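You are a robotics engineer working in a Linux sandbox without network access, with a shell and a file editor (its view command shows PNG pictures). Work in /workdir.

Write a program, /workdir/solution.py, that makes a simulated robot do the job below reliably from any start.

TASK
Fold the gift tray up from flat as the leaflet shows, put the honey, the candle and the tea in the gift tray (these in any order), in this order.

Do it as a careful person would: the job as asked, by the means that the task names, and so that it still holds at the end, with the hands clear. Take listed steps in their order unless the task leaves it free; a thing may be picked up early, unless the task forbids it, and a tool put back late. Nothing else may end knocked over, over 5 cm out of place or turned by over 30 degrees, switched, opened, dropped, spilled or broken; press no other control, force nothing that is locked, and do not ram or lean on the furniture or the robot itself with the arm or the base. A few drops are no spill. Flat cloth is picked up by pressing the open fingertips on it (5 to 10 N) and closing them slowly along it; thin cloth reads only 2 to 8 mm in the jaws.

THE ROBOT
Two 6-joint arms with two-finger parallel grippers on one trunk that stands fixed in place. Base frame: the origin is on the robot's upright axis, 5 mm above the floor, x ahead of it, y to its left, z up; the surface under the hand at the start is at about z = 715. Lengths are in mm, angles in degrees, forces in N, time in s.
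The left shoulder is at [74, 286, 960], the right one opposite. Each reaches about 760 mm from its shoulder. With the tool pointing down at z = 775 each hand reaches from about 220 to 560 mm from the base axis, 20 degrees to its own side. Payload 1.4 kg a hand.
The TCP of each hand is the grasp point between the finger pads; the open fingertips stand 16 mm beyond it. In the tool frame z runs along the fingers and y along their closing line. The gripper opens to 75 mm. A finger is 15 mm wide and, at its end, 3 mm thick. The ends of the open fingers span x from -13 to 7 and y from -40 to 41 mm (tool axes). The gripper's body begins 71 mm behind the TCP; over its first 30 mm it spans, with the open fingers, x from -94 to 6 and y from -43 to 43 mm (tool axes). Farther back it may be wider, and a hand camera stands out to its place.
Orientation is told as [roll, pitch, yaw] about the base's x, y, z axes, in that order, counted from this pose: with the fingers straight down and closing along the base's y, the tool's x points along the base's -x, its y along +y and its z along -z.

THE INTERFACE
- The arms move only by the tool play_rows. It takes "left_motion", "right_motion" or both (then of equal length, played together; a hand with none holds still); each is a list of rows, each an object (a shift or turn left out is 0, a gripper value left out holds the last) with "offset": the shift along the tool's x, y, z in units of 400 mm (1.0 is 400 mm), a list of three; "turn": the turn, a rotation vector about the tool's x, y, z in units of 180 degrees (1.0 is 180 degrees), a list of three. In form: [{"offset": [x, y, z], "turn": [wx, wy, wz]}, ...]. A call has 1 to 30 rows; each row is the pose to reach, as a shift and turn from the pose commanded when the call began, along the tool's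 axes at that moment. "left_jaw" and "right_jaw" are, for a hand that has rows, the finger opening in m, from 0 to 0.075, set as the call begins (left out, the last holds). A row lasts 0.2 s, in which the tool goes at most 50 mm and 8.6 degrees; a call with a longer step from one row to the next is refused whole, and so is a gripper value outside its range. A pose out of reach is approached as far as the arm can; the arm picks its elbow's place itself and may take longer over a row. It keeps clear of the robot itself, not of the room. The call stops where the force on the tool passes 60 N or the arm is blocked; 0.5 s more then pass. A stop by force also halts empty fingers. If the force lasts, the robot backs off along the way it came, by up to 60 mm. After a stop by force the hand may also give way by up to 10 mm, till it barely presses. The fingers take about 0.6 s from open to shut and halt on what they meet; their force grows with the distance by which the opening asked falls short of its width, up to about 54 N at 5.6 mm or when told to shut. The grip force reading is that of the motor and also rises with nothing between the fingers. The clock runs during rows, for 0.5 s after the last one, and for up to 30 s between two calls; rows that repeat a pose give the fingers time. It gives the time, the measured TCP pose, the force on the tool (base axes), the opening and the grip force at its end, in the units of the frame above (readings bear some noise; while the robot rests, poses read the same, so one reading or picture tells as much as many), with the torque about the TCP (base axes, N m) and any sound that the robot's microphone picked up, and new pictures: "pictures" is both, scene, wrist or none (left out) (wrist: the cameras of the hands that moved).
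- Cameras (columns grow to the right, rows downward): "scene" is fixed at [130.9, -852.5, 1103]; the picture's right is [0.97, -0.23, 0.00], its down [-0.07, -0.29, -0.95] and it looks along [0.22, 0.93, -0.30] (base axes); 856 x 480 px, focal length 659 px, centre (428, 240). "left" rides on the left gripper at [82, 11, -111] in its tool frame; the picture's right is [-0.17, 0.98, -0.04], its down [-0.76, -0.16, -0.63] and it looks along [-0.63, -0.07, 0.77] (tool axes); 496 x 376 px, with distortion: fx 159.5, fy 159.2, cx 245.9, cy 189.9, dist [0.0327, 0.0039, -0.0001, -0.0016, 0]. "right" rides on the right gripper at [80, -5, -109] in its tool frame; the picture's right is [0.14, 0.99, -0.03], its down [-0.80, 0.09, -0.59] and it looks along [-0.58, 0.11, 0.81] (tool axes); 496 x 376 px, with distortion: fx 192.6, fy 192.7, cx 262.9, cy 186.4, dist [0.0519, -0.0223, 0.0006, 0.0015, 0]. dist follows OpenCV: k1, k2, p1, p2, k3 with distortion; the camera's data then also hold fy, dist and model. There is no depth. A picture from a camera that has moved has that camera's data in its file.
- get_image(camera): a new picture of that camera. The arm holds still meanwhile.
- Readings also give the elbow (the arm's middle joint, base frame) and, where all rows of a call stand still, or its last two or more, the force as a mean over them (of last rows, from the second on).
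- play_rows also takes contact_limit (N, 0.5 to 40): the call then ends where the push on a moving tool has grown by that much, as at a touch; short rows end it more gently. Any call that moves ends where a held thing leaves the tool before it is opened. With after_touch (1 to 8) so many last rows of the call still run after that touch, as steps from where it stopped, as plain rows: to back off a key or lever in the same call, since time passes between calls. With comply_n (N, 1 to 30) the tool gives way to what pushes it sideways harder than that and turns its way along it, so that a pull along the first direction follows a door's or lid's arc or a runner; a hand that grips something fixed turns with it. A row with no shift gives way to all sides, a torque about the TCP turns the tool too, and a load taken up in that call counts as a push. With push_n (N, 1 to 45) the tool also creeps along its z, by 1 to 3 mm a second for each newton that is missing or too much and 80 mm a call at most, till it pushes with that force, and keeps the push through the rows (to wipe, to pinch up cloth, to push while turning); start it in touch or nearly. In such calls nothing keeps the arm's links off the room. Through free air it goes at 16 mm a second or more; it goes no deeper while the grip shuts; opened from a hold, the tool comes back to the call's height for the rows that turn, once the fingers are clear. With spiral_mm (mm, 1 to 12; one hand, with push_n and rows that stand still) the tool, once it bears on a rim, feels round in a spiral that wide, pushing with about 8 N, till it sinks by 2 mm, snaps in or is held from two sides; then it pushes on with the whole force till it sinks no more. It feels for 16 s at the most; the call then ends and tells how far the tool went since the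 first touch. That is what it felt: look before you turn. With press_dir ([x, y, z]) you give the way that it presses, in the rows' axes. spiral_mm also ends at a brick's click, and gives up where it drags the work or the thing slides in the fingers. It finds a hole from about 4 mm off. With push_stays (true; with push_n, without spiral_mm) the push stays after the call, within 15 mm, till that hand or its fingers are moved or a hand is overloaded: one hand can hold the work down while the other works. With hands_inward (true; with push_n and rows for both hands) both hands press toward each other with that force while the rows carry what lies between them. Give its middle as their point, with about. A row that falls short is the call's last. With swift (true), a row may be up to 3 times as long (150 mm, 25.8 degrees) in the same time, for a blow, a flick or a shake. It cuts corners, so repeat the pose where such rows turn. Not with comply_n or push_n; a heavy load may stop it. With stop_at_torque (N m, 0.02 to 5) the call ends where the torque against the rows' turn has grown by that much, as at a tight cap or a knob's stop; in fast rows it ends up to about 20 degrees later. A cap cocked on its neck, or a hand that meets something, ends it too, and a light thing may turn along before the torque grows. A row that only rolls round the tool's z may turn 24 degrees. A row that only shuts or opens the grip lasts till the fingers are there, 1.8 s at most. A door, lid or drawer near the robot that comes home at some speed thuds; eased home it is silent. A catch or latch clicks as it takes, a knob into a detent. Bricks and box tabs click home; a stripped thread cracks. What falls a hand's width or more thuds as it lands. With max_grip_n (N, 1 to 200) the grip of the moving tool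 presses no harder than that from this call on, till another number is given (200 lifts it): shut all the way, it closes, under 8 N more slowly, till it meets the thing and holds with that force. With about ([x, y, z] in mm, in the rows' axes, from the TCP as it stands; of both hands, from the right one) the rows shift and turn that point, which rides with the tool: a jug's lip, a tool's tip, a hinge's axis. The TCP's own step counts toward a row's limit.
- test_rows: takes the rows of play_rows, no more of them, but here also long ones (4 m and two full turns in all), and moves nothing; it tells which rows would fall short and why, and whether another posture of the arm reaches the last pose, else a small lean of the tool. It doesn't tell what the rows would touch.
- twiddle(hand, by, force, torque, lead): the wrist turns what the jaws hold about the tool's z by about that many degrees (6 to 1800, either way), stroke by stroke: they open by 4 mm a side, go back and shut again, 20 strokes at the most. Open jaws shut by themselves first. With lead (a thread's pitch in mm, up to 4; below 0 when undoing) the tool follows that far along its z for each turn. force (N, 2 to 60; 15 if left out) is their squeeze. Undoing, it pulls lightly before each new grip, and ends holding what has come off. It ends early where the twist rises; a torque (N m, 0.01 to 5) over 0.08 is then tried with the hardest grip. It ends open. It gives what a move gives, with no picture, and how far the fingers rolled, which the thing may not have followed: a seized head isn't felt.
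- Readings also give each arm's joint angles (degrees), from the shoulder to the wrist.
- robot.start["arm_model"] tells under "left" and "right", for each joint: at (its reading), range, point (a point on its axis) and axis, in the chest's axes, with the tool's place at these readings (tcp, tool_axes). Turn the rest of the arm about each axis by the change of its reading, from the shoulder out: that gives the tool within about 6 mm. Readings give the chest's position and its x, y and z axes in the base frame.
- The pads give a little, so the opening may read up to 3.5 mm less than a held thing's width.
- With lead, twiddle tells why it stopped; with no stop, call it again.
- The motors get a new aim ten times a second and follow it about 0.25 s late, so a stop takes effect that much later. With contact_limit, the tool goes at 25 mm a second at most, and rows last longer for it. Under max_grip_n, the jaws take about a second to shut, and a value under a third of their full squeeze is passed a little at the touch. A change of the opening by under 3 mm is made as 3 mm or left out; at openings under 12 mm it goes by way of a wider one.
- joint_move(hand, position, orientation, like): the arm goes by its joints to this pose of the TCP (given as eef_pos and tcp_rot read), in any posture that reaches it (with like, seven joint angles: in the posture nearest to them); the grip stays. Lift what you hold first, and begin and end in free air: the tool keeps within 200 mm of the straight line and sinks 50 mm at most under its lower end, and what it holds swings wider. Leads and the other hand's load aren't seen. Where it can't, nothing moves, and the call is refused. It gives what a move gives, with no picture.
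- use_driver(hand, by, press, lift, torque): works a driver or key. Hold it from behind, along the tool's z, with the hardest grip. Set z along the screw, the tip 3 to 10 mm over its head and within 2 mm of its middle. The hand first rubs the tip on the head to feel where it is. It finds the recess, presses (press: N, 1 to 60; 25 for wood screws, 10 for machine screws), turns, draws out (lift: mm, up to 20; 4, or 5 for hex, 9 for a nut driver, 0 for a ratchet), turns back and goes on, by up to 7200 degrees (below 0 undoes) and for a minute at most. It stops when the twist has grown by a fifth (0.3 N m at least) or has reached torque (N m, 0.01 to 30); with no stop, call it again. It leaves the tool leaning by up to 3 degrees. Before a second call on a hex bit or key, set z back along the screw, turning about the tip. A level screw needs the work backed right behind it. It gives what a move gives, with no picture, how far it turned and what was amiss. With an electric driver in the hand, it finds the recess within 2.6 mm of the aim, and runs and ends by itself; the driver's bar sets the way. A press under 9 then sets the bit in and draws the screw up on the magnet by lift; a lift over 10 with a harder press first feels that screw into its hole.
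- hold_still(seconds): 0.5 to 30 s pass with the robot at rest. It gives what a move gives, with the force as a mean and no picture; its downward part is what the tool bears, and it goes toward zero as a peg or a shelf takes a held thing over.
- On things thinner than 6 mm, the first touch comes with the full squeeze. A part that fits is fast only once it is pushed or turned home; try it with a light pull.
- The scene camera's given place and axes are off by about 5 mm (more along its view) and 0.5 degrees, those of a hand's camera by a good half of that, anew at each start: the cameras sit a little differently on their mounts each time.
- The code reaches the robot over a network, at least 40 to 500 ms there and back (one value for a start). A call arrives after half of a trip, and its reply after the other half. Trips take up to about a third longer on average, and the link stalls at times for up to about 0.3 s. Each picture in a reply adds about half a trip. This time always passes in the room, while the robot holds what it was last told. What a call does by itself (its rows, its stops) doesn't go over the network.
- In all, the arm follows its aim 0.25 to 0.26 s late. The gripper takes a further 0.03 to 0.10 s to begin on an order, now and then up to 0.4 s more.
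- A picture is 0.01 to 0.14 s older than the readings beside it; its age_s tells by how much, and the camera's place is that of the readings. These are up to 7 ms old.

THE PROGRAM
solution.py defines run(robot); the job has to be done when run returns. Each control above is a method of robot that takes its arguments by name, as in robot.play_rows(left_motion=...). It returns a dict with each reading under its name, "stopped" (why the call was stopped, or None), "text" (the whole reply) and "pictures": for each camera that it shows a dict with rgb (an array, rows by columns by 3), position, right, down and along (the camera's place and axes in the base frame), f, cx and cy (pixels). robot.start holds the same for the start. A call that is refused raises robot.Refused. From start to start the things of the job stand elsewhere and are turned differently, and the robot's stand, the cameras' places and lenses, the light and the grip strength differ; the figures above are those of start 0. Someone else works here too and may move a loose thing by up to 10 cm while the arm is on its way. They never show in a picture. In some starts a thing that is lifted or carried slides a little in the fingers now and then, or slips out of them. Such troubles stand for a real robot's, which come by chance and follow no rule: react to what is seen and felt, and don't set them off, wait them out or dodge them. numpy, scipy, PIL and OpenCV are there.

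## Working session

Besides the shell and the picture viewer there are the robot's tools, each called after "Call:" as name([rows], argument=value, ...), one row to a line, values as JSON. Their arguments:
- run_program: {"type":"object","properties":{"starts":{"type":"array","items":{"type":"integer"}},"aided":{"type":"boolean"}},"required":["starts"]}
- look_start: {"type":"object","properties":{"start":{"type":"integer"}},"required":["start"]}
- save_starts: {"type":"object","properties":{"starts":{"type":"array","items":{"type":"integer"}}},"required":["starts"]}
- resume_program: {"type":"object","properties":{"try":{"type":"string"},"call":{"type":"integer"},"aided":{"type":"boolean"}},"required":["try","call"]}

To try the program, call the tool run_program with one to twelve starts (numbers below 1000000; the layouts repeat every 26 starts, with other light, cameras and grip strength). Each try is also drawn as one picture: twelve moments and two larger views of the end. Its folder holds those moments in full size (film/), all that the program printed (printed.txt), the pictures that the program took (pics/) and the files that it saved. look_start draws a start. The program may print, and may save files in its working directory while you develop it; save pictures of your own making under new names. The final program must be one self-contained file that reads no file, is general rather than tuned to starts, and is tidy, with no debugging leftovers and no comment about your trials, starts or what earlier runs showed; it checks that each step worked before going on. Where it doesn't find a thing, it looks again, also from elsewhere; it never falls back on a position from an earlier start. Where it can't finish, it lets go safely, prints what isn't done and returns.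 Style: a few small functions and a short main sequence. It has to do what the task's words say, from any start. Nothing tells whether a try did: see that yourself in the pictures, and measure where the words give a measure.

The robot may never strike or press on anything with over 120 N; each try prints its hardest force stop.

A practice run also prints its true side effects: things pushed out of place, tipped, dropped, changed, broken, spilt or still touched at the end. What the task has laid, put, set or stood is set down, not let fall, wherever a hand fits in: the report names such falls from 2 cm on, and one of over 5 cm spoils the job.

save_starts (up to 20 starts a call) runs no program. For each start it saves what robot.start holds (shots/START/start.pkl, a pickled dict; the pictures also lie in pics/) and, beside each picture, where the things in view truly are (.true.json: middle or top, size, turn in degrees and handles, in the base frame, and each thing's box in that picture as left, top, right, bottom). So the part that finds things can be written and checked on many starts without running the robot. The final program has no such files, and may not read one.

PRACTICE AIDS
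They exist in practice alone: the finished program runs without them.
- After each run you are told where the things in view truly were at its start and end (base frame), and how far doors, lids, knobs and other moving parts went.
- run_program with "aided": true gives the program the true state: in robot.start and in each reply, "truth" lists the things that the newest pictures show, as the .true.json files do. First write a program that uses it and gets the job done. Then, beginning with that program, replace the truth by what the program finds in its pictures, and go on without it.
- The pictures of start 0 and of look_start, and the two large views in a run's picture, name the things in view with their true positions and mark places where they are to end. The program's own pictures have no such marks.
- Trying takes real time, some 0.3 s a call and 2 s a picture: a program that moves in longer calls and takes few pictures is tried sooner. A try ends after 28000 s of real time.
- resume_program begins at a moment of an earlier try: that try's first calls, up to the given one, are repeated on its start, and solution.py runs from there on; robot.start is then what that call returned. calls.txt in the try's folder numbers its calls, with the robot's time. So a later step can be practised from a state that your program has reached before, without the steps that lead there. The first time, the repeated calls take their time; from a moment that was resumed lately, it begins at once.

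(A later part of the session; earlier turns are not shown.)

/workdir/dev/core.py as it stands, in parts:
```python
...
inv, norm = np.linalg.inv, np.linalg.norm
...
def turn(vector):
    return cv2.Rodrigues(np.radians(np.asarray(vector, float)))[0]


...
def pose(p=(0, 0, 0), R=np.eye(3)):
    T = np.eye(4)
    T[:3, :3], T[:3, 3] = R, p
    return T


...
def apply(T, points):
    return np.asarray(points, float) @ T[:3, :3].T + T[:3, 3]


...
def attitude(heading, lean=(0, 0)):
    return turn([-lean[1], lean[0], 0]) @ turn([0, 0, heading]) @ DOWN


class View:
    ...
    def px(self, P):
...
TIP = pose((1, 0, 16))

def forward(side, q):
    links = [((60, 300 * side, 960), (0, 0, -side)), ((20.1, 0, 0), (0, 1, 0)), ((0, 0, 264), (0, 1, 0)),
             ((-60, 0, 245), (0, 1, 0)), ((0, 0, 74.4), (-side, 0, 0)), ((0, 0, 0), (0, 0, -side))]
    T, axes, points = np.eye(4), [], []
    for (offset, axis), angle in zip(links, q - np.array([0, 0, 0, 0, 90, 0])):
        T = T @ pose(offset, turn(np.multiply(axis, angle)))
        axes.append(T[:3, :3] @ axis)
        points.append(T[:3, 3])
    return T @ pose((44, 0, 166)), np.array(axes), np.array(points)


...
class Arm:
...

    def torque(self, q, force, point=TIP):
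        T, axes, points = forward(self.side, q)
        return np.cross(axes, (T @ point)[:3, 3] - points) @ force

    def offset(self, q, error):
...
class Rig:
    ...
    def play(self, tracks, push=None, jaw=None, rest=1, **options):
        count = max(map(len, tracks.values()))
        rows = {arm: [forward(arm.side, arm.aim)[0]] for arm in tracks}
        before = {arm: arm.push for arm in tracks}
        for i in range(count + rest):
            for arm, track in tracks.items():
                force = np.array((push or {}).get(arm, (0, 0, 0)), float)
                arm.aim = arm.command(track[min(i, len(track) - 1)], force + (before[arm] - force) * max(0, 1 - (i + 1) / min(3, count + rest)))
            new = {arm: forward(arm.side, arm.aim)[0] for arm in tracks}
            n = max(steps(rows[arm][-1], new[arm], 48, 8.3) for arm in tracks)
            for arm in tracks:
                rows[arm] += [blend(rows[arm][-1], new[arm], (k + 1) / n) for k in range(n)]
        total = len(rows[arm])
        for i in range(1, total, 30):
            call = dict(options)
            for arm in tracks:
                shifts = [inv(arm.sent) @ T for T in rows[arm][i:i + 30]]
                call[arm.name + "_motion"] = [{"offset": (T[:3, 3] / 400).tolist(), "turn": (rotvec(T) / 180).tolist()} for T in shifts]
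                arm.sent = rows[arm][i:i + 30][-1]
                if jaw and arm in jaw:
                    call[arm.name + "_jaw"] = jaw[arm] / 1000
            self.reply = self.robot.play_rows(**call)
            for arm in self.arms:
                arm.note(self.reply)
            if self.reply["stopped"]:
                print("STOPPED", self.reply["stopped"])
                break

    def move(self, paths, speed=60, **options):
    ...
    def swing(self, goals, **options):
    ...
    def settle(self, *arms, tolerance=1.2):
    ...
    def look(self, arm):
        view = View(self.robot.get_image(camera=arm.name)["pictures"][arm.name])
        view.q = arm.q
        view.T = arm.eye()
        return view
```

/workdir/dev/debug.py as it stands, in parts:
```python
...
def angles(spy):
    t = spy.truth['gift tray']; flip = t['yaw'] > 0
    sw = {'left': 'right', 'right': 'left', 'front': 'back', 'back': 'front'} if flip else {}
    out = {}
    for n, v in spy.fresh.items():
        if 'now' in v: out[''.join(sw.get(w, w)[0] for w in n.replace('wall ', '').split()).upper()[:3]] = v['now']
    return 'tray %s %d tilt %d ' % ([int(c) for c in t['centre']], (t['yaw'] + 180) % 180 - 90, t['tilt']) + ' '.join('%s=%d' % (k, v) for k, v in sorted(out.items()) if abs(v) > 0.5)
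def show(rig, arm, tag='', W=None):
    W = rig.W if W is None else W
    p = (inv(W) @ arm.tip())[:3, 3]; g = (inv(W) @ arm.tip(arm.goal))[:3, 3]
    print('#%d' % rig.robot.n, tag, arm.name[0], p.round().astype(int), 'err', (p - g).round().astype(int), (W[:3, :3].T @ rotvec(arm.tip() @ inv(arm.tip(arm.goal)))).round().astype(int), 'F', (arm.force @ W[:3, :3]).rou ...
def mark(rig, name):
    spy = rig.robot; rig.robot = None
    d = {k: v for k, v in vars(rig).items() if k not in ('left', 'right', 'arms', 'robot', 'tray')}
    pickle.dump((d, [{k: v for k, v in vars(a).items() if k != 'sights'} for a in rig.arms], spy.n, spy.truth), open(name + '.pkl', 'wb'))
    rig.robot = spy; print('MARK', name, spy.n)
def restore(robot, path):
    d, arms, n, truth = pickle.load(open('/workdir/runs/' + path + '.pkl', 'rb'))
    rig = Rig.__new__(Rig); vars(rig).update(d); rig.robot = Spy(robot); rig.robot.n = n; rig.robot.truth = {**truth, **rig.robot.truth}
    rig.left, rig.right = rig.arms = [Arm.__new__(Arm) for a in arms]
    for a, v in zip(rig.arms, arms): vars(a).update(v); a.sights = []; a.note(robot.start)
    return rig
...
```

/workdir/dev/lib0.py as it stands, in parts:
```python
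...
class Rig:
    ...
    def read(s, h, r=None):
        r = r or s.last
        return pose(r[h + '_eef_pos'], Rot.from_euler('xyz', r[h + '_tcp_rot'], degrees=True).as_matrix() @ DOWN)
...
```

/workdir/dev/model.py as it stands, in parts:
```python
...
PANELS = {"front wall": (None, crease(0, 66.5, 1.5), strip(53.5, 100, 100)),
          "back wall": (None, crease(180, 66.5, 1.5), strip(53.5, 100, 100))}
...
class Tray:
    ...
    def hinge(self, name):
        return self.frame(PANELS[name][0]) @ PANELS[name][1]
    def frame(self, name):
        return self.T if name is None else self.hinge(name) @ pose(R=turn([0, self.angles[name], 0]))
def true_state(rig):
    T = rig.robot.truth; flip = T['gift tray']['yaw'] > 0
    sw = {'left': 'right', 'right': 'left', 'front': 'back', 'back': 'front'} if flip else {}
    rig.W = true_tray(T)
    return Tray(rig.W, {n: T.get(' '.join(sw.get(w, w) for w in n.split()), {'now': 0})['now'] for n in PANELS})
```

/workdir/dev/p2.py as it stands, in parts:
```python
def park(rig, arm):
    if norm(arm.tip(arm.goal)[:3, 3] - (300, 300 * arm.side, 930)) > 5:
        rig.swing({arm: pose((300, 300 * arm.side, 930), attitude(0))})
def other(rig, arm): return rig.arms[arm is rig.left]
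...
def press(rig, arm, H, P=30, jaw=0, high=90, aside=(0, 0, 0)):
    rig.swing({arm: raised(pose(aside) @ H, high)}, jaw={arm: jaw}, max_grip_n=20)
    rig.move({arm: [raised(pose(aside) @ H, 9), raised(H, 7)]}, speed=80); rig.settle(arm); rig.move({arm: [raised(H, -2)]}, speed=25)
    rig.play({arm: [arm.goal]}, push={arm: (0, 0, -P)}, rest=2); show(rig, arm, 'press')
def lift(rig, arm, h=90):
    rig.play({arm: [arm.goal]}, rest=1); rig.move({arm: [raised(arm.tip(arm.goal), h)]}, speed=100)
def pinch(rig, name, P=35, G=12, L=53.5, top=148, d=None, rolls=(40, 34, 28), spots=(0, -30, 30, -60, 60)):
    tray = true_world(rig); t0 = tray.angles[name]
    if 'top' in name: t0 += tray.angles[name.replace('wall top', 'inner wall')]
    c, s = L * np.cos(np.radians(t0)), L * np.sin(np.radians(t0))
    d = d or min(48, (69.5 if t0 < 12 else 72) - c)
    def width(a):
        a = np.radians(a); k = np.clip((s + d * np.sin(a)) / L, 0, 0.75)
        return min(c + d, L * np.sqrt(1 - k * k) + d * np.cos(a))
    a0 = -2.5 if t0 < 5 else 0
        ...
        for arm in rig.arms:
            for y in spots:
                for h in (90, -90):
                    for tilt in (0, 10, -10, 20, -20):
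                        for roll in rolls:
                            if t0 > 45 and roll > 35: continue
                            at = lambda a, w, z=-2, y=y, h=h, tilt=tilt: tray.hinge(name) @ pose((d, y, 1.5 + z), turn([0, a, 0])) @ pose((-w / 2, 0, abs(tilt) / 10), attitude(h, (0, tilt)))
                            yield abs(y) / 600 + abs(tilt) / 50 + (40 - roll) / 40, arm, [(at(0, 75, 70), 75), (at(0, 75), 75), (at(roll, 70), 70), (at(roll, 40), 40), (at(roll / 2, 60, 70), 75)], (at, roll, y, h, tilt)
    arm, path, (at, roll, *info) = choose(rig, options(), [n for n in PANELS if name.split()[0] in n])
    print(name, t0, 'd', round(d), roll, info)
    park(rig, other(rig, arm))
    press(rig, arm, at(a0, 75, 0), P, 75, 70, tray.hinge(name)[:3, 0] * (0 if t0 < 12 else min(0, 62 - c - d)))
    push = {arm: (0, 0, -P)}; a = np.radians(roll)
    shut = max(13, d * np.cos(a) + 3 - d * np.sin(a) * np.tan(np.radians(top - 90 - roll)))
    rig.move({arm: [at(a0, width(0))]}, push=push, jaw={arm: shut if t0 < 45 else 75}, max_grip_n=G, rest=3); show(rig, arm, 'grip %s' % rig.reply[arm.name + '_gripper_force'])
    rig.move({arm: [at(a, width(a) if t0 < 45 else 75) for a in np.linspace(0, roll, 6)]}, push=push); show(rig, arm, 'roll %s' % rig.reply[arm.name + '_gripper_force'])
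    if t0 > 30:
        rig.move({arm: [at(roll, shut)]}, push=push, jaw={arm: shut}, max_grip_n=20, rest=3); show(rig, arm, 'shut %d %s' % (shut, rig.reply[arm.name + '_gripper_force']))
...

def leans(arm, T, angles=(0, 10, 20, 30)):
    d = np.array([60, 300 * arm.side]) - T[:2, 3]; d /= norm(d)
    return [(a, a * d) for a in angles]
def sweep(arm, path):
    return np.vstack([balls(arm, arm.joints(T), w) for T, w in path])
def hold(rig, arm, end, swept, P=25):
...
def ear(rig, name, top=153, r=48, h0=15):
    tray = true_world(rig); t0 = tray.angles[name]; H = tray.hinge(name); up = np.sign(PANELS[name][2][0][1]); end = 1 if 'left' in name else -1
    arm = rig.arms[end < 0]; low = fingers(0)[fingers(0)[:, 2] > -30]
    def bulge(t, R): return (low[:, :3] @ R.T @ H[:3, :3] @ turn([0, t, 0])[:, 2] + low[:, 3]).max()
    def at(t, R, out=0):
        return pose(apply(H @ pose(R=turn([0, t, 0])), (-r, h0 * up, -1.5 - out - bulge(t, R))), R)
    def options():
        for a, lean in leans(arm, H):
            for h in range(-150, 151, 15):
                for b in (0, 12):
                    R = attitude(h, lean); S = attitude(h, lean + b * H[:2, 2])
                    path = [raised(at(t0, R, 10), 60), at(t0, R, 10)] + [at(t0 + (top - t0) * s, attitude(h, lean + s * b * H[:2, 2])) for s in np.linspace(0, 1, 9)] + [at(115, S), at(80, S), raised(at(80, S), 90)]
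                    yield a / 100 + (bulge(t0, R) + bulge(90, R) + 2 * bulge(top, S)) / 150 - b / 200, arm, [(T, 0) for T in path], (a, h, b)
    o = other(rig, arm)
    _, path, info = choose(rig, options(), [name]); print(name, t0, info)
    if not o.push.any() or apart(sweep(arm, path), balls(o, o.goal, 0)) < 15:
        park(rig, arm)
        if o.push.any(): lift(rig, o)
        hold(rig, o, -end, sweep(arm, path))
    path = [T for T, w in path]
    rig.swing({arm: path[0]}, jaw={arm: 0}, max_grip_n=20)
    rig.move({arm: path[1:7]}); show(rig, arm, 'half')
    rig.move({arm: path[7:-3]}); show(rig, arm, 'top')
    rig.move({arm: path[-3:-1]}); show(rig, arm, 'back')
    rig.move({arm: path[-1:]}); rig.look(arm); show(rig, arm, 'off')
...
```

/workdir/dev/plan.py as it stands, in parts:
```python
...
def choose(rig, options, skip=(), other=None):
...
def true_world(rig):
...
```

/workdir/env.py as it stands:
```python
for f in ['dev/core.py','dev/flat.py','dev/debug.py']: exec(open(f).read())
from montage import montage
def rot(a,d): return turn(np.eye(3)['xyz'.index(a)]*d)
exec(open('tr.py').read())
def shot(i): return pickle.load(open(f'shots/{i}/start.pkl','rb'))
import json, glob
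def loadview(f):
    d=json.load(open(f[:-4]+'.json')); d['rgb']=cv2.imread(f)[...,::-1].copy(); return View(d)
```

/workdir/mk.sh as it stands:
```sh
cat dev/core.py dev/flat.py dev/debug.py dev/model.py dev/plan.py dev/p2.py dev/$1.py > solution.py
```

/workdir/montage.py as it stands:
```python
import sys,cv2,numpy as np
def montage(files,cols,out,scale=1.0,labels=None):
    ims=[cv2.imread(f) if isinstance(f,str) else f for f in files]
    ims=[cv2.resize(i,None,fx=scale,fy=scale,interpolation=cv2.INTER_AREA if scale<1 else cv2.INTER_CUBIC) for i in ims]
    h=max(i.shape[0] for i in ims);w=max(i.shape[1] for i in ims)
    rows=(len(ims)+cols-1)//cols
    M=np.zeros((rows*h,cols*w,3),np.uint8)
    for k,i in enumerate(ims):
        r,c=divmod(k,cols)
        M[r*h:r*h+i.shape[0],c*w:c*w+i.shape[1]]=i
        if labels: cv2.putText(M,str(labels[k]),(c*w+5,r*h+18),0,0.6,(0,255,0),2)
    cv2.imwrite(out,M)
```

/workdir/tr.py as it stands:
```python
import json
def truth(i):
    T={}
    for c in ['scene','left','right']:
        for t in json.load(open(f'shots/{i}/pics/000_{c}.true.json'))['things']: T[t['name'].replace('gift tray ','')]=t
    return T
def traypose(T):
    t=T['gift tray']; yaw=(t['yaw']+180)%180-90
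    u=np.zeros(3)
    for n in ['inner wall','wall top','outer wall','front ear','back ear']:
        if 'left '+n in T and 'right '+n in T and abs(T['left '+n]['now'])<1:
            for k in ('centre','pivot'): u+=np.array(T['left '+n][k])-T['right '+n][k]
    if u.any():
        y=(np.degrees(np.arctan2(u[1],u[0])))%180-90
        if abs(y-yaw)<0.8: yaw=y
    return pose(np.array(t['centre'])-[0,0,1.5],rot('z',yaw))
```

```bash
cd /workdir; sed -n 1,28p runs/026_start9/printed.txt | cut -c1-150
```

```text
   choose right cost 0.14 slab 1.0
flatten front wall 69.8 42 [0, 90, -10]
#168 grip r [-77  -4  36] err [ 2 -4  0] [-1 -1  0] F [2 2 0] w 2.3 tray [353, 17, 718] -12 tilt 0 BW=70 FW=74
#169 roll r [-44  -3  28] err [-2 -3 -1] [-1  0  0] F [-3 -1  7] w 2.3 tray [353, 17, 718] -12 tilt 0 BW=70 FW=131
#170 open r [-47 -11  17] err [-12 -11  -7] [-3  2  1] F [3 4 5] w 15.9 tray [354, 17, 718] -12 tilt 0 BW=70 FW=127
#171 open r [-44 -13  14] err [-23 -13  -2] [-3  5  0] F [0 5 6] w 30.2 tray [354, 17, 718] -12 tilt 0 BW=70 FW=114
#172 flat r [-49 -16   7] err [-32 -16  -7] [-3  7  0] F [-2  3  6] w 30.2 tray [354, 17, 718] -12 tilt 0 BW=70 FW=98
#173 flat r [-49 -16   7] err [-32 -16  -7] [-3  7  0] F [-2  3  6] w 30.2 tray [354, 17, 718] -12 tilt 0 BW=70 FW=98
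#174 back r [-55  -2  34] err [-2 -2 -3] [-1  0  0] F [ 2  3 -1] w 50.2 tray [378, 16, 718] -14 tilt 0 BW=70 FW=72
#177 off r [-51   1 128] err [1 1 1] [0 0 0] F [-1  0 -2] w 50.2 tray [378, 16, 718] -14 tilt 0 BW=70 FW=72
   choose right cost 0.24 
flatten back wall 70.7 42 [60, -90, 10]
#183 grip r [ 74 -59  37] err [-4  1  1] [0 1 0] F [0 1 0] w 2.3 tray [377, 16, 718] -14 tilt 0 BW=74 FW=72
#184 roll r [ 40 -62  31] err [-2 -2  2] [ 0 -1  0] F [-2 -1 10] w 2.3 tray [375, 16, 718] -13 tilt 0 BW=133 FW=72 RBE=0
#185 open r [ 39 -59  24] err [5 1 0] [ 1 -2 -1] F [0 0 7] w 15.9 tray [375, 16, 718] -13 tilt 0 BW=134 FW=72 LBE=0 RBE=0
#186 open r [ 32 -59  18] err [11  1  2] [ 0 -3 -1] F [-1 -1 10] w 30.2 tray [375, 16, 718] -13 tilt 0 BW=135 FW=72 LBE=-1 RBE=-1
#187 flat r [ 31 -59  20] err [14  1  6] [ 0 -3  0] F [-2 -3 12] w 29.9 tray [375, 16, 718] -13 tilt 0 BW=137 FW=72 LBE=-3 RBE=-3
#188 flat r [ 31 -59  20] err [14  1  6] [ 0 -3  0] F [-2 -3 12] w 29.9 tray [375, 16, 718] -13 tilt 0 BW=138 FW=72 LBE=-5 RBE=-5
#189 back r [ 52 -61  36] err [ 0 -1 -1] [0 0 0] F [-4 -3  1] w 49.9 tray [359, 25, 718] -17 tilt 0 BW=82 FW=72 LBE=0 RBE=0
#192 off r [ 53 -60 127] err [1 0 0] [0 0 0] F [ 0 -1 -1] w 49.9 tray [359, 25, 718] -17 tilt 0 BW=82 FW=72 LBE=0 RBE=0
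MARK walls 192
   choose left cost 0.11 
left back ear -0.8 (0, 45, 12)
   choose right cost 0.35 slab 1.4 other 1.3
hold (0, 65, 36, -60)
#197 press r [ -2 -63   6] err [-2  2  6] [ 4 -3  1] F [-4 -4 26] w 0.0 tray [359, 25, 718] -17 tilt 0 BW=82 FW=72 LBE=0 RBE=0
#199 half l [ 28 124  21] err [ 3  2 -1] [1 0 0] F [ 3  1 -1] w 0.0 tray [360, 25, 718] -17 tilt 0 BW=89 FW=72 LBE=68 RBE=0
#200 top l [42 62 20] err [0 3 0] [1 0 0] F [-3  3  1] w 0.0 tray [360, 25, 718] -17 tilt 0 BW=87 FW=72 LBE=147 RBE=0
```

```bash
cd /workdir && python3 - <<'E'
s=open('dev/p2.py').read()
s=s.replace("""    arm, path, (at, roll, *info) = choose(rig, options(), [n for n in PANELS if name.split()[0] in n])
    print(name, t0, 'd'""","""    arm, path, (at, roll, *info) = choose(rig, options(), family(name))
    print(name, t0, 'd'""")
s+='''
def family(name):
    return [name] + [m for n in PANELS if PANELS[n][0] == name for m in family(n)]
def roll_over(rig, side):
    tray = true_world(rig); name = side + ' outer wall'; H = tray.hinge(name); end = 1 if side == 'left' else -1; arm = rig.arms[end < 0]
    ex, _, ez = apply(inv(H) @ tray.frame(side + ' inner wall'), (-52.2, 0, -1.5)); print('edge', ex, ez)
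    def options():
        for h in (90, -90):
            for tilt in (0, 10, -10, 20, -20):
                for b in (42, 35, 28):
                    keys = [(ex - 15, 60, -b, 0), (ex - 15, 4, -b, 0), (ex + 9, 4, -b, 0), (-88, 22, -b, 0), (-70, 48, -30, 0), (-42, 71, -20, 0), (-5, 80, -12, 0),
                            (20, 78, -12, 65), (38, 64, -12, 65), (38, 48, -12, 65), (38, 45, -8, 42), (38, 25, 0, 42), (25, 15, 0, 28), (8.5, 12, 0, 10), (18, 110, 0, 30)]
                    path = [(H @ pose((x, 0, z), turn([0, a, 0])) @ pose((-w / 2, 0, 0), attitude(h, (0, tilt))), w) for x, z, a, w in keys]
                    yield abs(tilt) / 70 + (42 - b) / 40, arm, path, (h, tilt, b)
    _, path, info = choose(rig, options(), [n for n in PANELS if side in n]); print(info)
    o = other(rig, arm); park(rig, arm); hold(rig, o, -end, sweep(arm, path))
    mark(rig, 'held')
    rig.swing({arm: path[0][0]}, jaw={arm: 0}, max_grip_n=25)
    for k, (T, w) in enumerate(path[1:-1]):
        rig.move({arm: [T]}, jaw={arm: w if w != 10 else 0}, rest=1 if w != 10 else 4)
        if k == 0: rig.settle(arm)
        show(rig, arm, str(k + 1))
        if k in (5, 8, 10, 12): rig.robot.get_image(camera='scene'); rig.look(arm)
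    rig.play({arm: [arm.goal]}, jaw={arm: 30}, rest=2); rig.move({arm: [path[-1][0]]}); rig.look(arm); show(rig, arm, 'off')
'''
open('dev/p2.py','w').write(s)
E
cat > dev/e16.py <<'E'
def run(robot):
    rig = restore(robot, '026_start9/left'); L, R = rig.arms; W = rig.W
    for k in range(3):
        a = true_state(rig).angles
        if a['left wall top'] + a['left inner wall'] < 17: pinch(rig, 'left wall top', L=59.1, spots=(0,))
    mark(rig, 'lifted')
    roll_over(rig, 'left')
E
sh mk.sh e16
```

```text
(no output)
```

Call:
resume_program(try="026_start9", call=211, aided=true)

```text
start 9: the program ran to its end; ended at 471 s after 75 calls; force stops 0; side effects: gift is still touched; picture: runs/027_start9/film.png
truly, at the start (base frame, mm): gift tray middle [353.0, 17.0, 718.0], turned -99.0 degrees; honey middle [322.0, 348.0, 748.0], turned -45.0 degrees; gift tray inside top [357.0, 16.0, 719.0], turned -99.0 degrees; candle middle [386.0, -283.0, 753.0], turned -118.0 degrees; tea middle [491.0, -239.0, 755.0], turned 45.0 degrees; gift tray right wall top middle [328.0, -141.0, 718.0], turned to 0.0 degrees (shut 90.0, open 0.0); gift tray right inner wall middle [324.0, -170.0, 718.0], turned to 0.0 degrees (shut 90.0, open 0.0); gift tray right outer wall middle [333.0, -112.0, 718.0], turned to 0.0 degrees (shut 90.0, open 0.0); gift tray left front ear middle [283.0, 159.0, 718.0], turned to 0.0 degrees (shut 90.0, open 0.0); gift tray right back ear middle [424.0, -125.0, 718.0], turned to 0.0 degrees (shut 90.0, open 0.0); gift tray left outer wall middle [373.0, 145.0, 718.0], turned to 0.0 degrees (shut 90.0, open 0.0); gift tray front wall middle [261.0, 31.0, 718.0], turned to 0.0 degrees (shut 90.0, open 0.0);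 gift tray left wall top middle [378.0, 175.0, 718.0], turned to 0.0 degrees (shut 90.0, open 0.0); gift tray left inner wall middle [383.0, 204.0, 718.0], turned to 0.0 degrees (shut 90.0, open 0.0); gift tray right front ear middle [242.0, -97.0, 718.0], turned to 0.0 degrees (shut 90.0, open 0.0); gift tray left back ear middle [464.0, 131.0, 718.0], turned to 0.0 degrees (shut 90.0, open 0.0)
truly, at the end (base frame, mm): gift tray middle [361.0, 27.0, 718.0], turned -107.0 degrees; honey middle [322.0, 348.0, 748.0], turned -45.0 degrees; gift tray inside top [365.0, 26.0, 719.0], turned -107.0 degrees; candle middle [386.0, -283.0, 753.0], turned -118.0 degrees; tea middle [491.0, -239.0, 755.0], turned 45.0 degrees; gift tray left inner wall middle [400.0, 153.0, 789.0], turned to 59.9 degrees (shut 90.0, open 0.0); gift tray right outer wall middle [323.0, -97.0, 718.0], turned to 0.0 degrees (shut 90.0, open 0.0); gift tray right wall top middle [314.0, -125.0, 718.0], turned to 0.0 degrees (shut 90.0, open 0.0); gift tray right back ear middle [393.0, -118.0, 742.0], turned to -0.7 degrees (shut 90.0, open 0.0); gift tray back wall middle [431.0, 6.0, 744.0], turned to 76.0 degrees (shut 90.0, open 0.0); gift tray right front ear middle [253.0, -75.0, 742.0], turned to -0.1 degrees (shut 90.0, open 0.0); gift tray front wall middle [290.0, 49.0, 743.0], turned to 72.6 degrees (shut 90.0, open 0.0); gift tray left front ear middle [348.0, 142.0, 751.0], turned to 79.5 degrees (shut 90.0, open 0.0); gift tray left back ear middle [436.0, 116.0, 749.0], turned to 76.3 degrees (shut 90.0, open 0.0); gift tray left outer wall middle [397.0, 142.0, 739.0], turned to 50.9 degrees (shut 90.0, open 0.0); gift tray right inner wall middle [306.0, -153.0, 718.0], turned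 to 0.0 degrees (shut 90.0, open 0.0)
truly, parts that move: gift tray right wall top turns from 90 (shut) to 0 (open) degrees: 0 at the start, 0 to 0 on the way, 0 at the end; gift tray right inner wall turns from 90 (shut) to 0 (open) degrees: 0 at the start, 0 to 0 on the way, 0 at the end; gift tray right outer wall turns from 90 (shut) to 0 (open) degrees: 0 at the start, 0 to 0.5 on the way, 0 at the end; gift tray left front ear turns from 90 (shut) to 0 (open) degrees: 0 at the start, 0 to 154.5 on the way, 79.5 at the end; gift tray right back ear turns from 90 (shut) to 0 (open) degrees: 0 at the start, -5.9 to 0 on the way, -0.7 at the end; gift tray left outer wall turns from 90 (shut) to 0 (open) degrees: 0 at the start, -0.1 to 91 on the way, 50.9 at the end; gift tray front wall turns from 90 (shut) to 0 (open) degrees: 0 at the start, 0 to 131.8 on the way, 72.6 at the end; gift tray left wall top turns from 90 (shut) to 0 (open) degrees: 0 at the start, 0 to 14 on the way, 1.3 at the end
 LIW=34 LT=7 RBE=0
#253 off l [  2 184 103] err [2 2 2] [0 0 0] F [ 0  1 -1] w 74.9 tray [361, 27, 718] -17 tilt 0 BW=80 FW=72 LBE=75 LFE=79 LIW=12 RBE=0
MARK lifted 253
edge -111.13495089304682 10.150278240333838
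   choose left cost 0.00 things 1.0
(90, 0, 42)
   choose right cost 0.05 
hold (0, 65, 0, -60)
#260 press r [ -2 -64   0] err [-1  1 -1] [0 0 0] F [ 2  0 29] w 0.0 tray [361, 27, 718] -17 tilt 0 BW=80 FW=72 LBE=75 LFE=79 RBE=0
MARK held 260
#263 1 l [  0 230   5] err [ 0  0 -1] [0 0 0] F [0 0 0] w 0.0 tray [361, 27, 718] -17 tilt 0 BW=80 FW=72 LBE=75 LIW=12 RBE=0
#264 2 l [ -4 207   3] err [-4  2 -3] [0 1 0] F [ 3  3 -2] w 0.0 tray [361, 27, 718] -17 tilt 0 BW=80 FW=72 LBE=75 LFE=79 LIW=13 LT=0 RBE=0
#265 3 l [ -2 200  21] err [-2  9 -3] [1 0 0] F [ 2  6 -1] w 0.0 tray [361, 27, 718] -17 tilt 0 BW=80 FW=72 LBE=75 LFE=79 LIW=23 LOW=2 LT=6 RBE=0
#266 4 l [ -2 182  48] err [-2  9 -2] [1 0 0] F [ 2  4 -1] w 0.0 tray [361, 27, 718] -17 tilt 0 BW=80 FW=72 LBE=75 LFE=79 LIW=36 LOW=12 LT=14 RBE=0
#267 5 l [ -2 154  71] err [-2  9 -1] [1 0 0] F [3 4 0] w 0.0 tray [361, 27, 718] -17 tilt 0 BW=80 FW=72 LBE=75 LFE=79 LIW=47 LOW=30 LT=13 RBE=0
#268 6 l [ -2 114  81] err [-2  6  0] [1 0 0] F [-1  3 -1] w 0.0 tray [361, 27, 718] -17 tilt 0 BW=78 FW=72 LBE=79 LFE=79 LIW=60 LOW=53 LT=13 RBE=0
#271 7 l [ -2 118  75] err [-2  3  2] [1 0 0] F [-1 -1  4] w 65.0 tray [361, 27, 718] -17 tilt 0 BW=76 FW=70 LBE=86 LFE=84 LIW=56 LOW=77 LT=10 RBE=0
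#272 8 l [-3 97 62] err [-3  0  3] [0 0 0] F [-1  1  4] w 65.0 tray [361, 27, 718] -17 tilt 0 BW=76 FW=70 LBE=89 LFE=89 LIW=66 LOW=88 LT=12 RBE=0
#273 9 l [-3 95 50] err [-3 -2  7] [-1  1  0] F [-1  0  6] w 65.0 tray [361, 27, 718] -17 tilt 0 BW=76 FW=70 LBE=91 LFE=91 LIW=83 LOW=90 LT=10 RBE=0
#276 10 l [-3 85 52] err [-3 -1  8] [-1  1  0] F [-4  1  5] w 44.7 tray [361, 27, 718] -17 tilt 0 BW=76 FW=71 LBE=91 LFE=91 LIW=88 LOW=90 LT=9 RBE=0
#277 11 l [-3 84 50] err [-2 -2 24] [-2  1  0] F [-5  2 13] w 41.6 tray [361, 27, 718] -17 tilt 0 BW=76 FW=72 LBE=92 LFE=91 LIW=92 LOW=91 LT=9 RBE=0
#280 12 l [-2 87 48] err [-2 -5 32] [-2  1  0] F [-1  0 20] w 37.4 tray [361, 27, 718] -17 tilt 0 BW=76 FW=72 LBE=89 LFE=89 LIW=101 LOW=89 LT=4 RBE=0
#281 13 l [-2 90 48] err [-2 -9 34] [-2  1  0] F [-1 -1 21] w 32.0 tray [361, 27, 718] -17 tilt 0 BW=76 FW=73 LBE=89 LFE=89 LIW=104 LOW=90 LT=3 RBE=0
#286 off l [  0 103 110] err [ 0  3 -1] [0 0 0] F [ 0  1 -2] w 29.9 tray [361, 27, 718] -17 tilt 0 BW=76 FW=72 LBE=76 LFE=79 LIW=59 LOW=50 LT=1 RBE=0
```

```bash
cd /workdir; sed -n 1,18p runs/027_start9/printed.txt | grep -v choose | sed 's/tray.*LFE=[0-9]*//' | cut -c1-150; ls runs/027_start9/pics | tail -12; python3 -c "
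exec(open('env.py').read())
fs=sorted(glob.glob('runs/027_start9/pics/*scene.png'))[-4:]
v=loadview(fs[0]); u=v.px(apply(inv(v.T),(390,120,760))).astype(int)
a=[cv2.resize(cv2.imread(f)[u[1]-60:u[1]+47,u[0]-70:u[0]+71],(496,376),interpolation=cv2.INTER_CUBIC) for f in fs]
montage(a+[cv2.imread(f) for f in sorted(glob.glob('runs/027_start9/pics/*left.png'))[-5:-1]],4,'m1.png')"
```

```text
left wall top 0.0 d 10 28 [0, 90, 0]
#219 press l [  2 183   1] err [2 0 2] [0 0 0] F [ 3 -2 35] w 74.6  RBE=0
#220 grip 13.0 l [  2 181   1] err [2 0 2] [ 0  0 -1] F [ 2  0 34] w 73.8  RBE=0
#221 roll 0.0 l [  1 164  13] err [  1 -12  -4] [-5  1  2] F [ 4  4 31] w 45.0  LIW=2 LT=0 RBE=0
#226 off l [  3 184 105] err [3 1 4] [ 0 -1  0] F [ 0 -1 -1] w 74.9  LIW=2 LT=0 RBE=0
left wall top 3.4 d 11 28 [0, 90, 0]
#233 press l [  3 184   1] err [3 1 2] [ 0 -1  0] F [ 2 -3 36] w 74.6  LIW=2 LT=0 RBE=0
#234 grip 13.3 l [  3 182   1] err [3 1 2] [ 0 -1  0] F [ 3  1 35] w 73.8  LIW=2 LT=0 RBE=0
#235 roll 7.4 l [  3 173  17] err [ 3 -3  0] [-4  1  1] F [ 6  8 31] w 64.0  LIW=27 LT=9 RBE=0
#240 off l [  2 185 103] err [2 2 2] [ 0 -1  0] F [ 0 -2 -2] w 74.9  LIW=8 LT=0 RBE=0
left wall top 8.7 d 11 28 [0, 90, 0]
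#246 press l [  1 182   1] err [ 2 -1  0] [-2  0  0] F [ 2  6 35] w 74.6  LIW=8 LT=0 RBE=0
#247 grip 10.5 l [  1 179   1] err [ 1 -1  0] [-2  0  1] F [ 3  3 36] w 68.6  LIW=8 LT=0 RBE=0
#248 roll 8.1 l [  1 172  16] err [ 1 -3  0] [-4  1  2] F [ 3  6 33] w 61.9  LIW=34 LT=7 RBE=0
#253 off l [  2 184 103] err [2 2 2] [0 0 0] F [ 0  1 -1] w 74.9  LIW=12 RBE=0
321_left.json
321_left.png
324_scene.json
324_scene.png
325_left.json
325_left.png
328_scene.json
328_scene.png
329_left.json
329_left.png
332_left.json
332_left.png
```

View /workdir/m1.png

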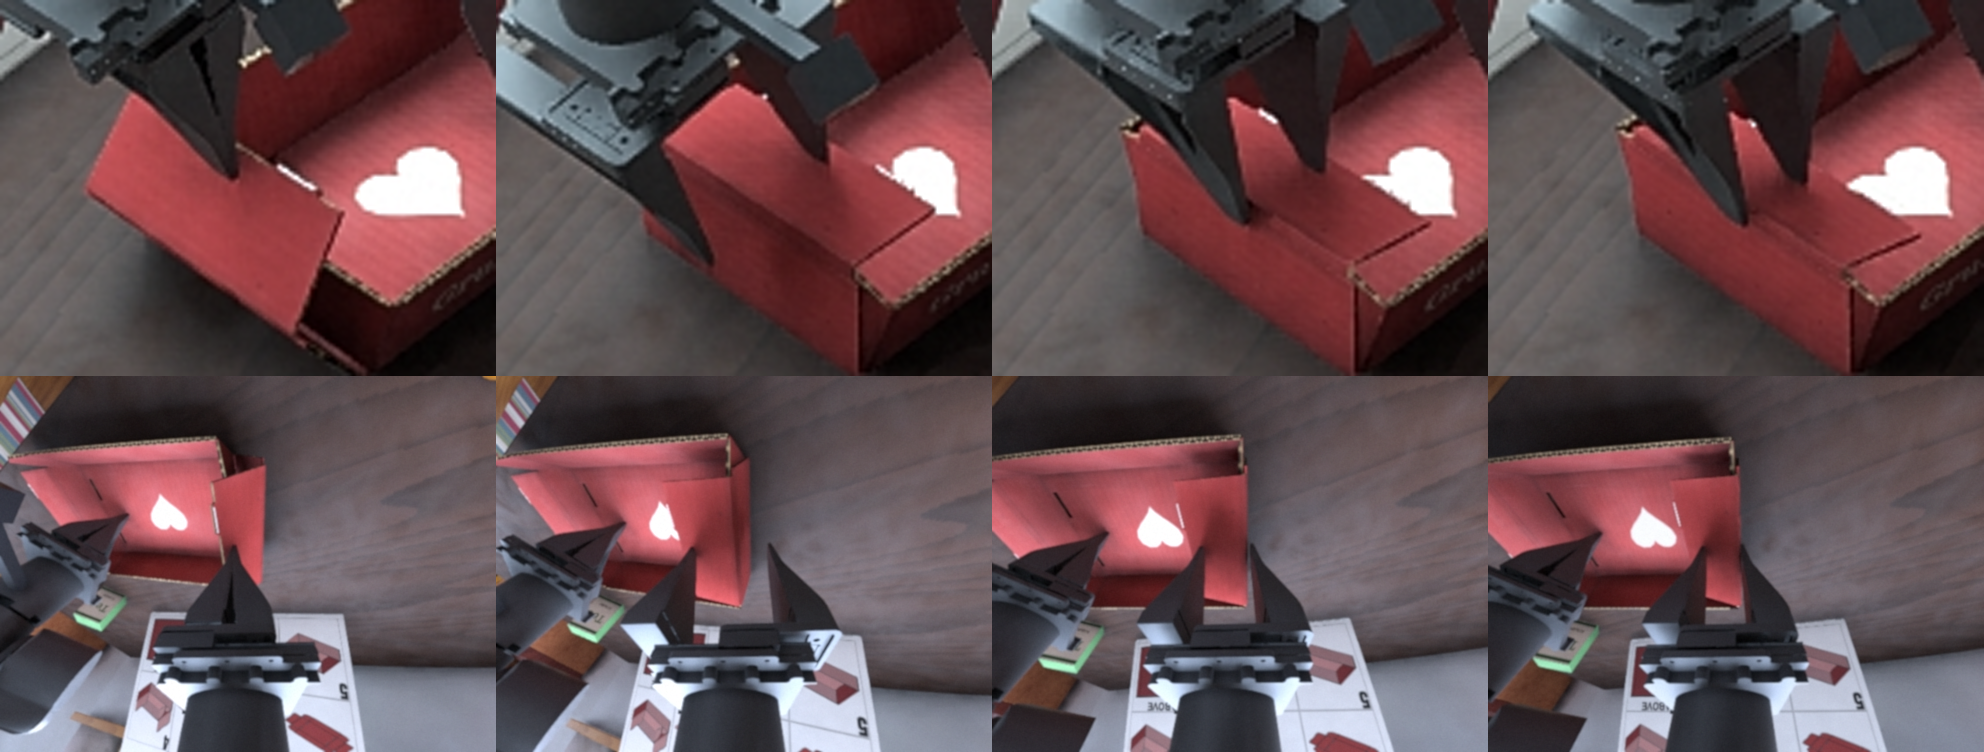

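```bash
cd /workdir && python3 - <<'E'
s=open('dev/core.py').read()
s=s.replace("""    def torque(self, q, force, point=TIP):
        T, axes, points = forward(self.side, q)
        return np.cross(axes, (T @ point)[:3, 3] - points) @ force
""","""    def torque(self, q, load, point=TIP):
        T, axes, points = forward(self.side, q)
        load = wrench(load)
        return np.cross(axes, (T @ point)[:3, 3] - points) @ load[:3] + axes @ load[3:]
""")
s=s.replace("def forward(side, q):","def wrench(load):\n    return np.r_[load, 0.0, 0.0, 0.0][:6]\n\n\ndef forward(side, q):")
s=s.replace("before = {arm: arm.push for arm in tracks}","before = {arm: wrench(arm.push) for arm in tracks}").replace("force = np.array((push or {}).get(arm, (0, 0, 0)), float)","force = wrench((push or {}).get(arm, (0, 0, 0)))")
open('dev/core.py','w').write(s)
s=open('dev/p2.py').read()
a=s.index('def pinch('); b=s.index('def leans')
s=s[:a]+'''def pinch(rig, name, P=35, G=14, L=53.5, top=165, rolls=(40, 34, 28), spots=(0, -30, 30, -60, 60), wait=6):
    tray = true_world(rig); t0 = tray.angles[name]; H = tray.hinge(name); last = t0 > 50
    c, s = L * np.cos(np.radians(t0)), L * np.sin(np.radians(t0))
    d = min(50, (69.5 if t0 < 12 else 72) - c)
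    def width(a):
        a = np.radians(a); k = np.clip((s + d * np.sin(a)) / L, 0, 0.75)
        return min(c + d, L * np.sqrt(1 - k * k) + d * np.cos(a))
    def options():
        for arm in rig.arms:
            for y in spots:
                for h in (90, -90):
                    for tilt in (0, 10, -10, 20, -20):
                        for roll in rolls[last:]:
                            at = lambda a, w, z=-2, y=y, h=h, tilt=tilt: H @ pose((d, y, 1.5 + z), turn([0, a, 0])) @ pose((-w / 2, 0, abs(tilt) / 10), attitude(h, (0, tilt)))
                            yield abs(y) / 600 + abs(tilt) / 50 + (40 - roll) / 40, arm, [(at(0, 75, 70), 75), (at(0, 75), 75), (at(roll, 60), 60), (at(roll, 40 - 20 * last), 40 - 20 * last)], (at, roll, y, h, tilt)
    arm, path, (at, roll, *info) = choose(rig, options(), family(name))
    print(name, t0, 'd', round(d), roll, info)
    park(rig, other(rig, arm))
    press(rig, arm, at(-2.5, 75, 0), P, 75, 70, H[:3, 0] * (0 if t0 < 12 else min(0, 62 - c - d)))
    push = lambda w, X=0: {arm: np.r_[H[:3, :3] @ (X, 0, -P), H[:3, 1] * P * w / 2]}; a = np.radians(roll)
    shut = max(13, d * np.cos(a) + 3 - d * np.sin(a) * np.tan(np.radians(top - 90 - roll)))
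    def step(a, w, X=0):
        rig.move({arm: [at(a, w)]}, push=push(w * np.cos(np.radians(a)), X), jaw={arm: w}, max_grip_n=200); show(rig, arm, '%d %d g%d' % (a, w, rig.reply[arm.name + '_gripper_force']))
    if last:
        step(4, d + 5); step(roll, d + 5, 3)
        for w in np.linspace(d + 5, shut, 4)[1:]: step(roll, w, 5)
        rig.robot.hold_still(seconds=wait); show(rig, arm, 'held')
        step(roll, 40); step(roll - 10, 60); step(0, 70)
    else:
        rig.move({arm: [at(-2.5, width(0))]}, push=push(50), jaw={arm: shut}, max_grip_n=G, rest=5); show(rig, arm, 'grip %s' % rig.reply[arm.name + '_gripper_force'])
        rig.move({arm: [at(a, width(a)) for a in np.linspace(0, roll, 6)]}, push=push(55, 3)); show(rig, arm, 'roll %s' % rig.reply[arm.name + '_gripper_force'])
        rig.robot.hold_still(seconds=1.5)
        rig.move({arm: [at(roll, 75), at(roll / 2, 75), at(0, 75)]}, push={arm: (0, 0, -15)}, jaw={arm: 75}, speed=80)
    lift(rig, arm, 100); rig.look(arm); show(rig, arm, 'off')
'''+s[b:]
s=s.replace("rig.move({arm: path[7:-3]}); show","rig.move({arm: path[7:-3]}, rest=10); show")
open('dev/p2.py','w').write(s)
E
cat > dev/e15.py <<'E'
def run(robot):
    rig = restore(robot, '024_start9/front'); L, R = rig.arms; W = rig.W
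    for name in ('front wall', 'back wall'): pinch(rig, name)
    mark(rig, 'walls')
    ear(rig, 'left back ear'); ear(rig, 'left front ear'); lift(rig, R)
    mark(rig, 'left')
    for k in range(3):
        if true_state(rig).angles['left inner wall'] < 12: pinch(rig, 'left inner wall', L=52.2, spots=(0,))
    mark(rig, 'lifted')
E
sh mk.sh e15
```

```text
(no output)
```

Call:
resume_program(try="024_start9", call=162, aided=true)

```text
start 9: the program crashed; ended at 363 s after 58 calls; force stops 0; side effects: none; picture: runs/028_start9/film.png
truly, at the start (base frame, mm): gift tray middle [353.0, 17.0, 718.0], turned -99.0 degrees; honey middle [322.0, 348.0, 748.0], turned -45.0 degrees; gift tray inside top [357.0, 16.0, 719.0], turned -99.0 degrees; candle middle [386.0, -283.0, 753.0], turned -118.0 degrees; tea middle [491.0, -239.0, 755.0], turned 45.0 degrees; gift tray right wall top middle [328.0, -141.0, 718.0], turned to 0.0 degrees (shut 90.0, open 0.0); gift tray right inner wall middle [324.0, -170.0, 718.0], turned to 0.0 degrees (shut 90.0, open 0.0); gift tray right outer wall middle [333.0, -112.0, 718.0], turned to 0.0 degrees (shut 90.0, open 0.0); gift tray left front ear middle [283.0, 159.0, 718.0], turned to 0.0 degrees (shut 90.0, open 0.0); gift tray right back ear middle [424.0, -125.0, 718.0], turned to 0.0 degrees (shut 90.0, open 0.0); gift tray left outer wall middle [373.0, 145.0, 718.0], turned to 0.0 degrees (shut 90.0, open 0.0); gift tray front wall middle [261.0, 31.0, 718.0], turned to 0.0 degrees (shut 90.0, open 0.0); gift tray left wall top middle [378.0, 175.0, 718.0], turned to 0.0 degrees (shut 90.0, open 0.0); gift tray left inner wall middle [383.0, 204.0, 718.0], turned to 0.0 degrees (shut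 90.0, open 0.0); gift tray right front ear middle [242.0, -97.0, 718.0], turned to 0.0 degrees (shut 90.0, open 0.0); gift tray left back ear middle [464.0, 131.0, 718.0], turned to 0.0 degrees (shut 90.0, open 0.0)
truly, at the end (base frame, mm): gift tray middle [355.0, 17.0, 718.0], turned -103.0 degrees; honey middle [322.0, 348.0, 748.0], turned -45.0 degrees; gift tray inside top [359.0, 16.0, 719.0], turned -103.0 degrees; candle middle [386.0, -283.0, 753.0], turned -118.0 degrees; tea middle [491.0, -239.0, 755.0], turned 45.0 degrees; gift tray left front ear middle [321.0, 157.0, 743.0], turned to 6.7 degrees (shut 90.0, open 0.0); gift tray left back ear middle [416.0, 111.0, 745.0], turned to 80.2 degrees (shut 90.0, open 0.0); gift tray right back ear middle [407.0, -124.0, 742.0], turned to -26.5 degrees (shut 90.0, open 0.0); gift tray back wall middle [421.0, 2.0, 745.0], turned to 86.7 degrees (shut 90.0, open 0.0); gift tray right outer wall middle [327.0, -110.0, 718.0], turned to 0.3 degrees (shut 90.0, open 0.0); gift tray left outer wall middle [383.0, 144.0, 718.0], turned to 0.1 degrees (shut 90.0, open 0.0); gift tray left wall top middle [390.0, 173.0, 718.0], turned to 1.2 degrees (shut 90.0, open 0.0); gift tray front wall middle [290.0, 31.0, 745.0], turned to 89.5 degrees (shut 90.0, open 0.0); gift tray right front ear middle [250.0, -90.0, 743.0], turned to -24.3 degrees (shut 90.0, open 0.0); gift tray right wall top middle [320.0, -139.0, 718.0], turned to 0.0 degrees (shut 90.0, open 0.0); gift tray left inner wall middle [396.0, 201.0, 719.0], turned to 0.0 degrees (shut 90.0, open 0.0)
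truly, parts that move: gift tray right wall top turns from 90 (shut) to 0 (open) degrees: 0 at the start, 0 to 0 on the way, 0 at the end; gift tray right inner wall turns from 90 (shut) to 0 (open) degrees: 0 at the start, 0 to 0 on the way, 0 at the end; gift tray right outer wall turns from 90 (shut) to 0 (open) degrees: 0 at the start, 0 to 0.3 on the way, 0.3 at the end; gift tray left front ear turns from 90 (shut) to 0 (open) degrees: 0 at the start, -49.8 to 30.5 on the way, 6.7 at the end; gift tray right back ear turns from 90 (shut) to 0 (open) degrees: 0 at the start, -52.4 to 0 on the way, -26.5 at the end; gift tray left outer wall turns from 90 (shut) to 0 (open) degrees: 0 at the start, -0.3 to 0.3 on the way, 0.1 at the end; gift tray front wall turns from 90 (shut) to 0 (open) degrees: 0 at the start, 0 to 152.2 on the way, 89.5 at the end; gift tray left wall top turns from 90 (shut) to 0 (open) degrees: 0 at the start, 0 to 1.2 on the way, 1.2 at the end
6, 718] -13 tilt 0 BW=90 FW=89 LBE=-26 LFE=-24 RBE=-26 RFE=-24
MARK walls 200
   choose left cost 0.09 card 1.4
left back ear -26.5 (0, 45, 12)
   choose right cost 0.30 card 1.3 other 1.1
hold (20, 65, 24, -30)
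#206 press r [ 16 -64   1] err [-4  1  0] [2 0 0] F [-4 -7 39] w 0.0 tray [354, 16, 718] -13 tilt 0 BW=90 FW=89 LBE=-26 LFE=-24 RBE=-26 RFE=-24
#208 half l [ 34 135  16] err [ 6  5 -1] [ 1 -1  0] F [ 5  1 -2] w 0.0 tray [354, 16, 718] -13 tilt 0 BW=92 FW=89 LBE=51 LFE=-24 RBE=-26 RFE=-24
#209 top l [39 63 16] err [-1  4  0] [1 0 0] F [-4  3  2] w 0.0 tray [354, 16, 718] -13 tilt 0 BW=88 FW=89 LBE=145 LFE=-24 RBE=-26 RFE=-24
#210 back l [ 18 119  14] err [-3  1 -3] [0 1 0] F [ 2 -1 -2] w 0.0 tray [354, 16, 718] -13 tilt 0 BW=86 FW=89 LBE=81 LFE=-24 RBE=-26 RFE=-24
#212 off l [ 20 118 106] err [0 0 0] [0 0 0] F [-1  1 -3] w 0.0 tray [354, 16, 718] -13 tilt 0 BW=86 FW=89 LBE=80 LFE=-24 RBE=-26 RFE=-24
   choose left cost 0.17 card 1.4
left front ear -24.3 (0, 75, 12)
#214 half l [-53 144  18] err [-25  14   1] [2 5 0] F [-7  6  4] w 0.0 tray [355, 17, 718] -13 tilt 0 BW=86 FW=93 LBE=80 LFE=29 RBE=-26 RFE=-24
#215 top l [-74 116  26] err [-35  56   9] [12  7 -1] F [-1 12  6] w 0.0 tray [355, 16, 718] -12 tilt 0 BW=86 FW=93 LBE=80 LFE=30 RBE=-26 RFE=-24
#216 back l [-71 121  26] err [-49   3   9] [ 1 11 -2] F [-2 -1  3] w 0.0 tray [355, 17, 718] -12 tilt 0 BW=86 FW=94 LBE=80 LFE=30 LT=1 RBE=-26 RFE=-24
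#218 off l [-22 122 106] err [-1  4 -1] [ 1  0 -1] F [ 0  0 -2] w 0.0 tray [355, 17, 718] -13 tilt 0 BW=86 FW=89 LBE=80 LFE=6 LT=1 RBE=-26 RFE=-24
MARK left 220
   choose left cost 0.20 card -0.0
Traceback (most recent call last):
  File "solution.py", line 579, in run
    if true_state(rig).angles['left inner wall'] < 12: pinch(rig, 'left inner wall', L=52.2, spots=(0,))
                                                       ~~~~~^^^^^^^^^^^^^^^^^^^^^^^^^^^^^^^^^^^^^^^^^^^^
  File "solution.py", line 463, in pinch
    arm, path, (at, roll, *info) = choose(rig, options(), family(name))
                                   ~~~~~~^^^^^^^^^^^^^^^^^^^^^^^^^^^^^^
  File "solution.py", line 425, in choose
    if min(best[3].values()) < 0: raise RuntimeError('no way')
                                  ^^^^^^^^^^^^^^^^^^^^^^^^^^^^
RuntimeError: no way
```

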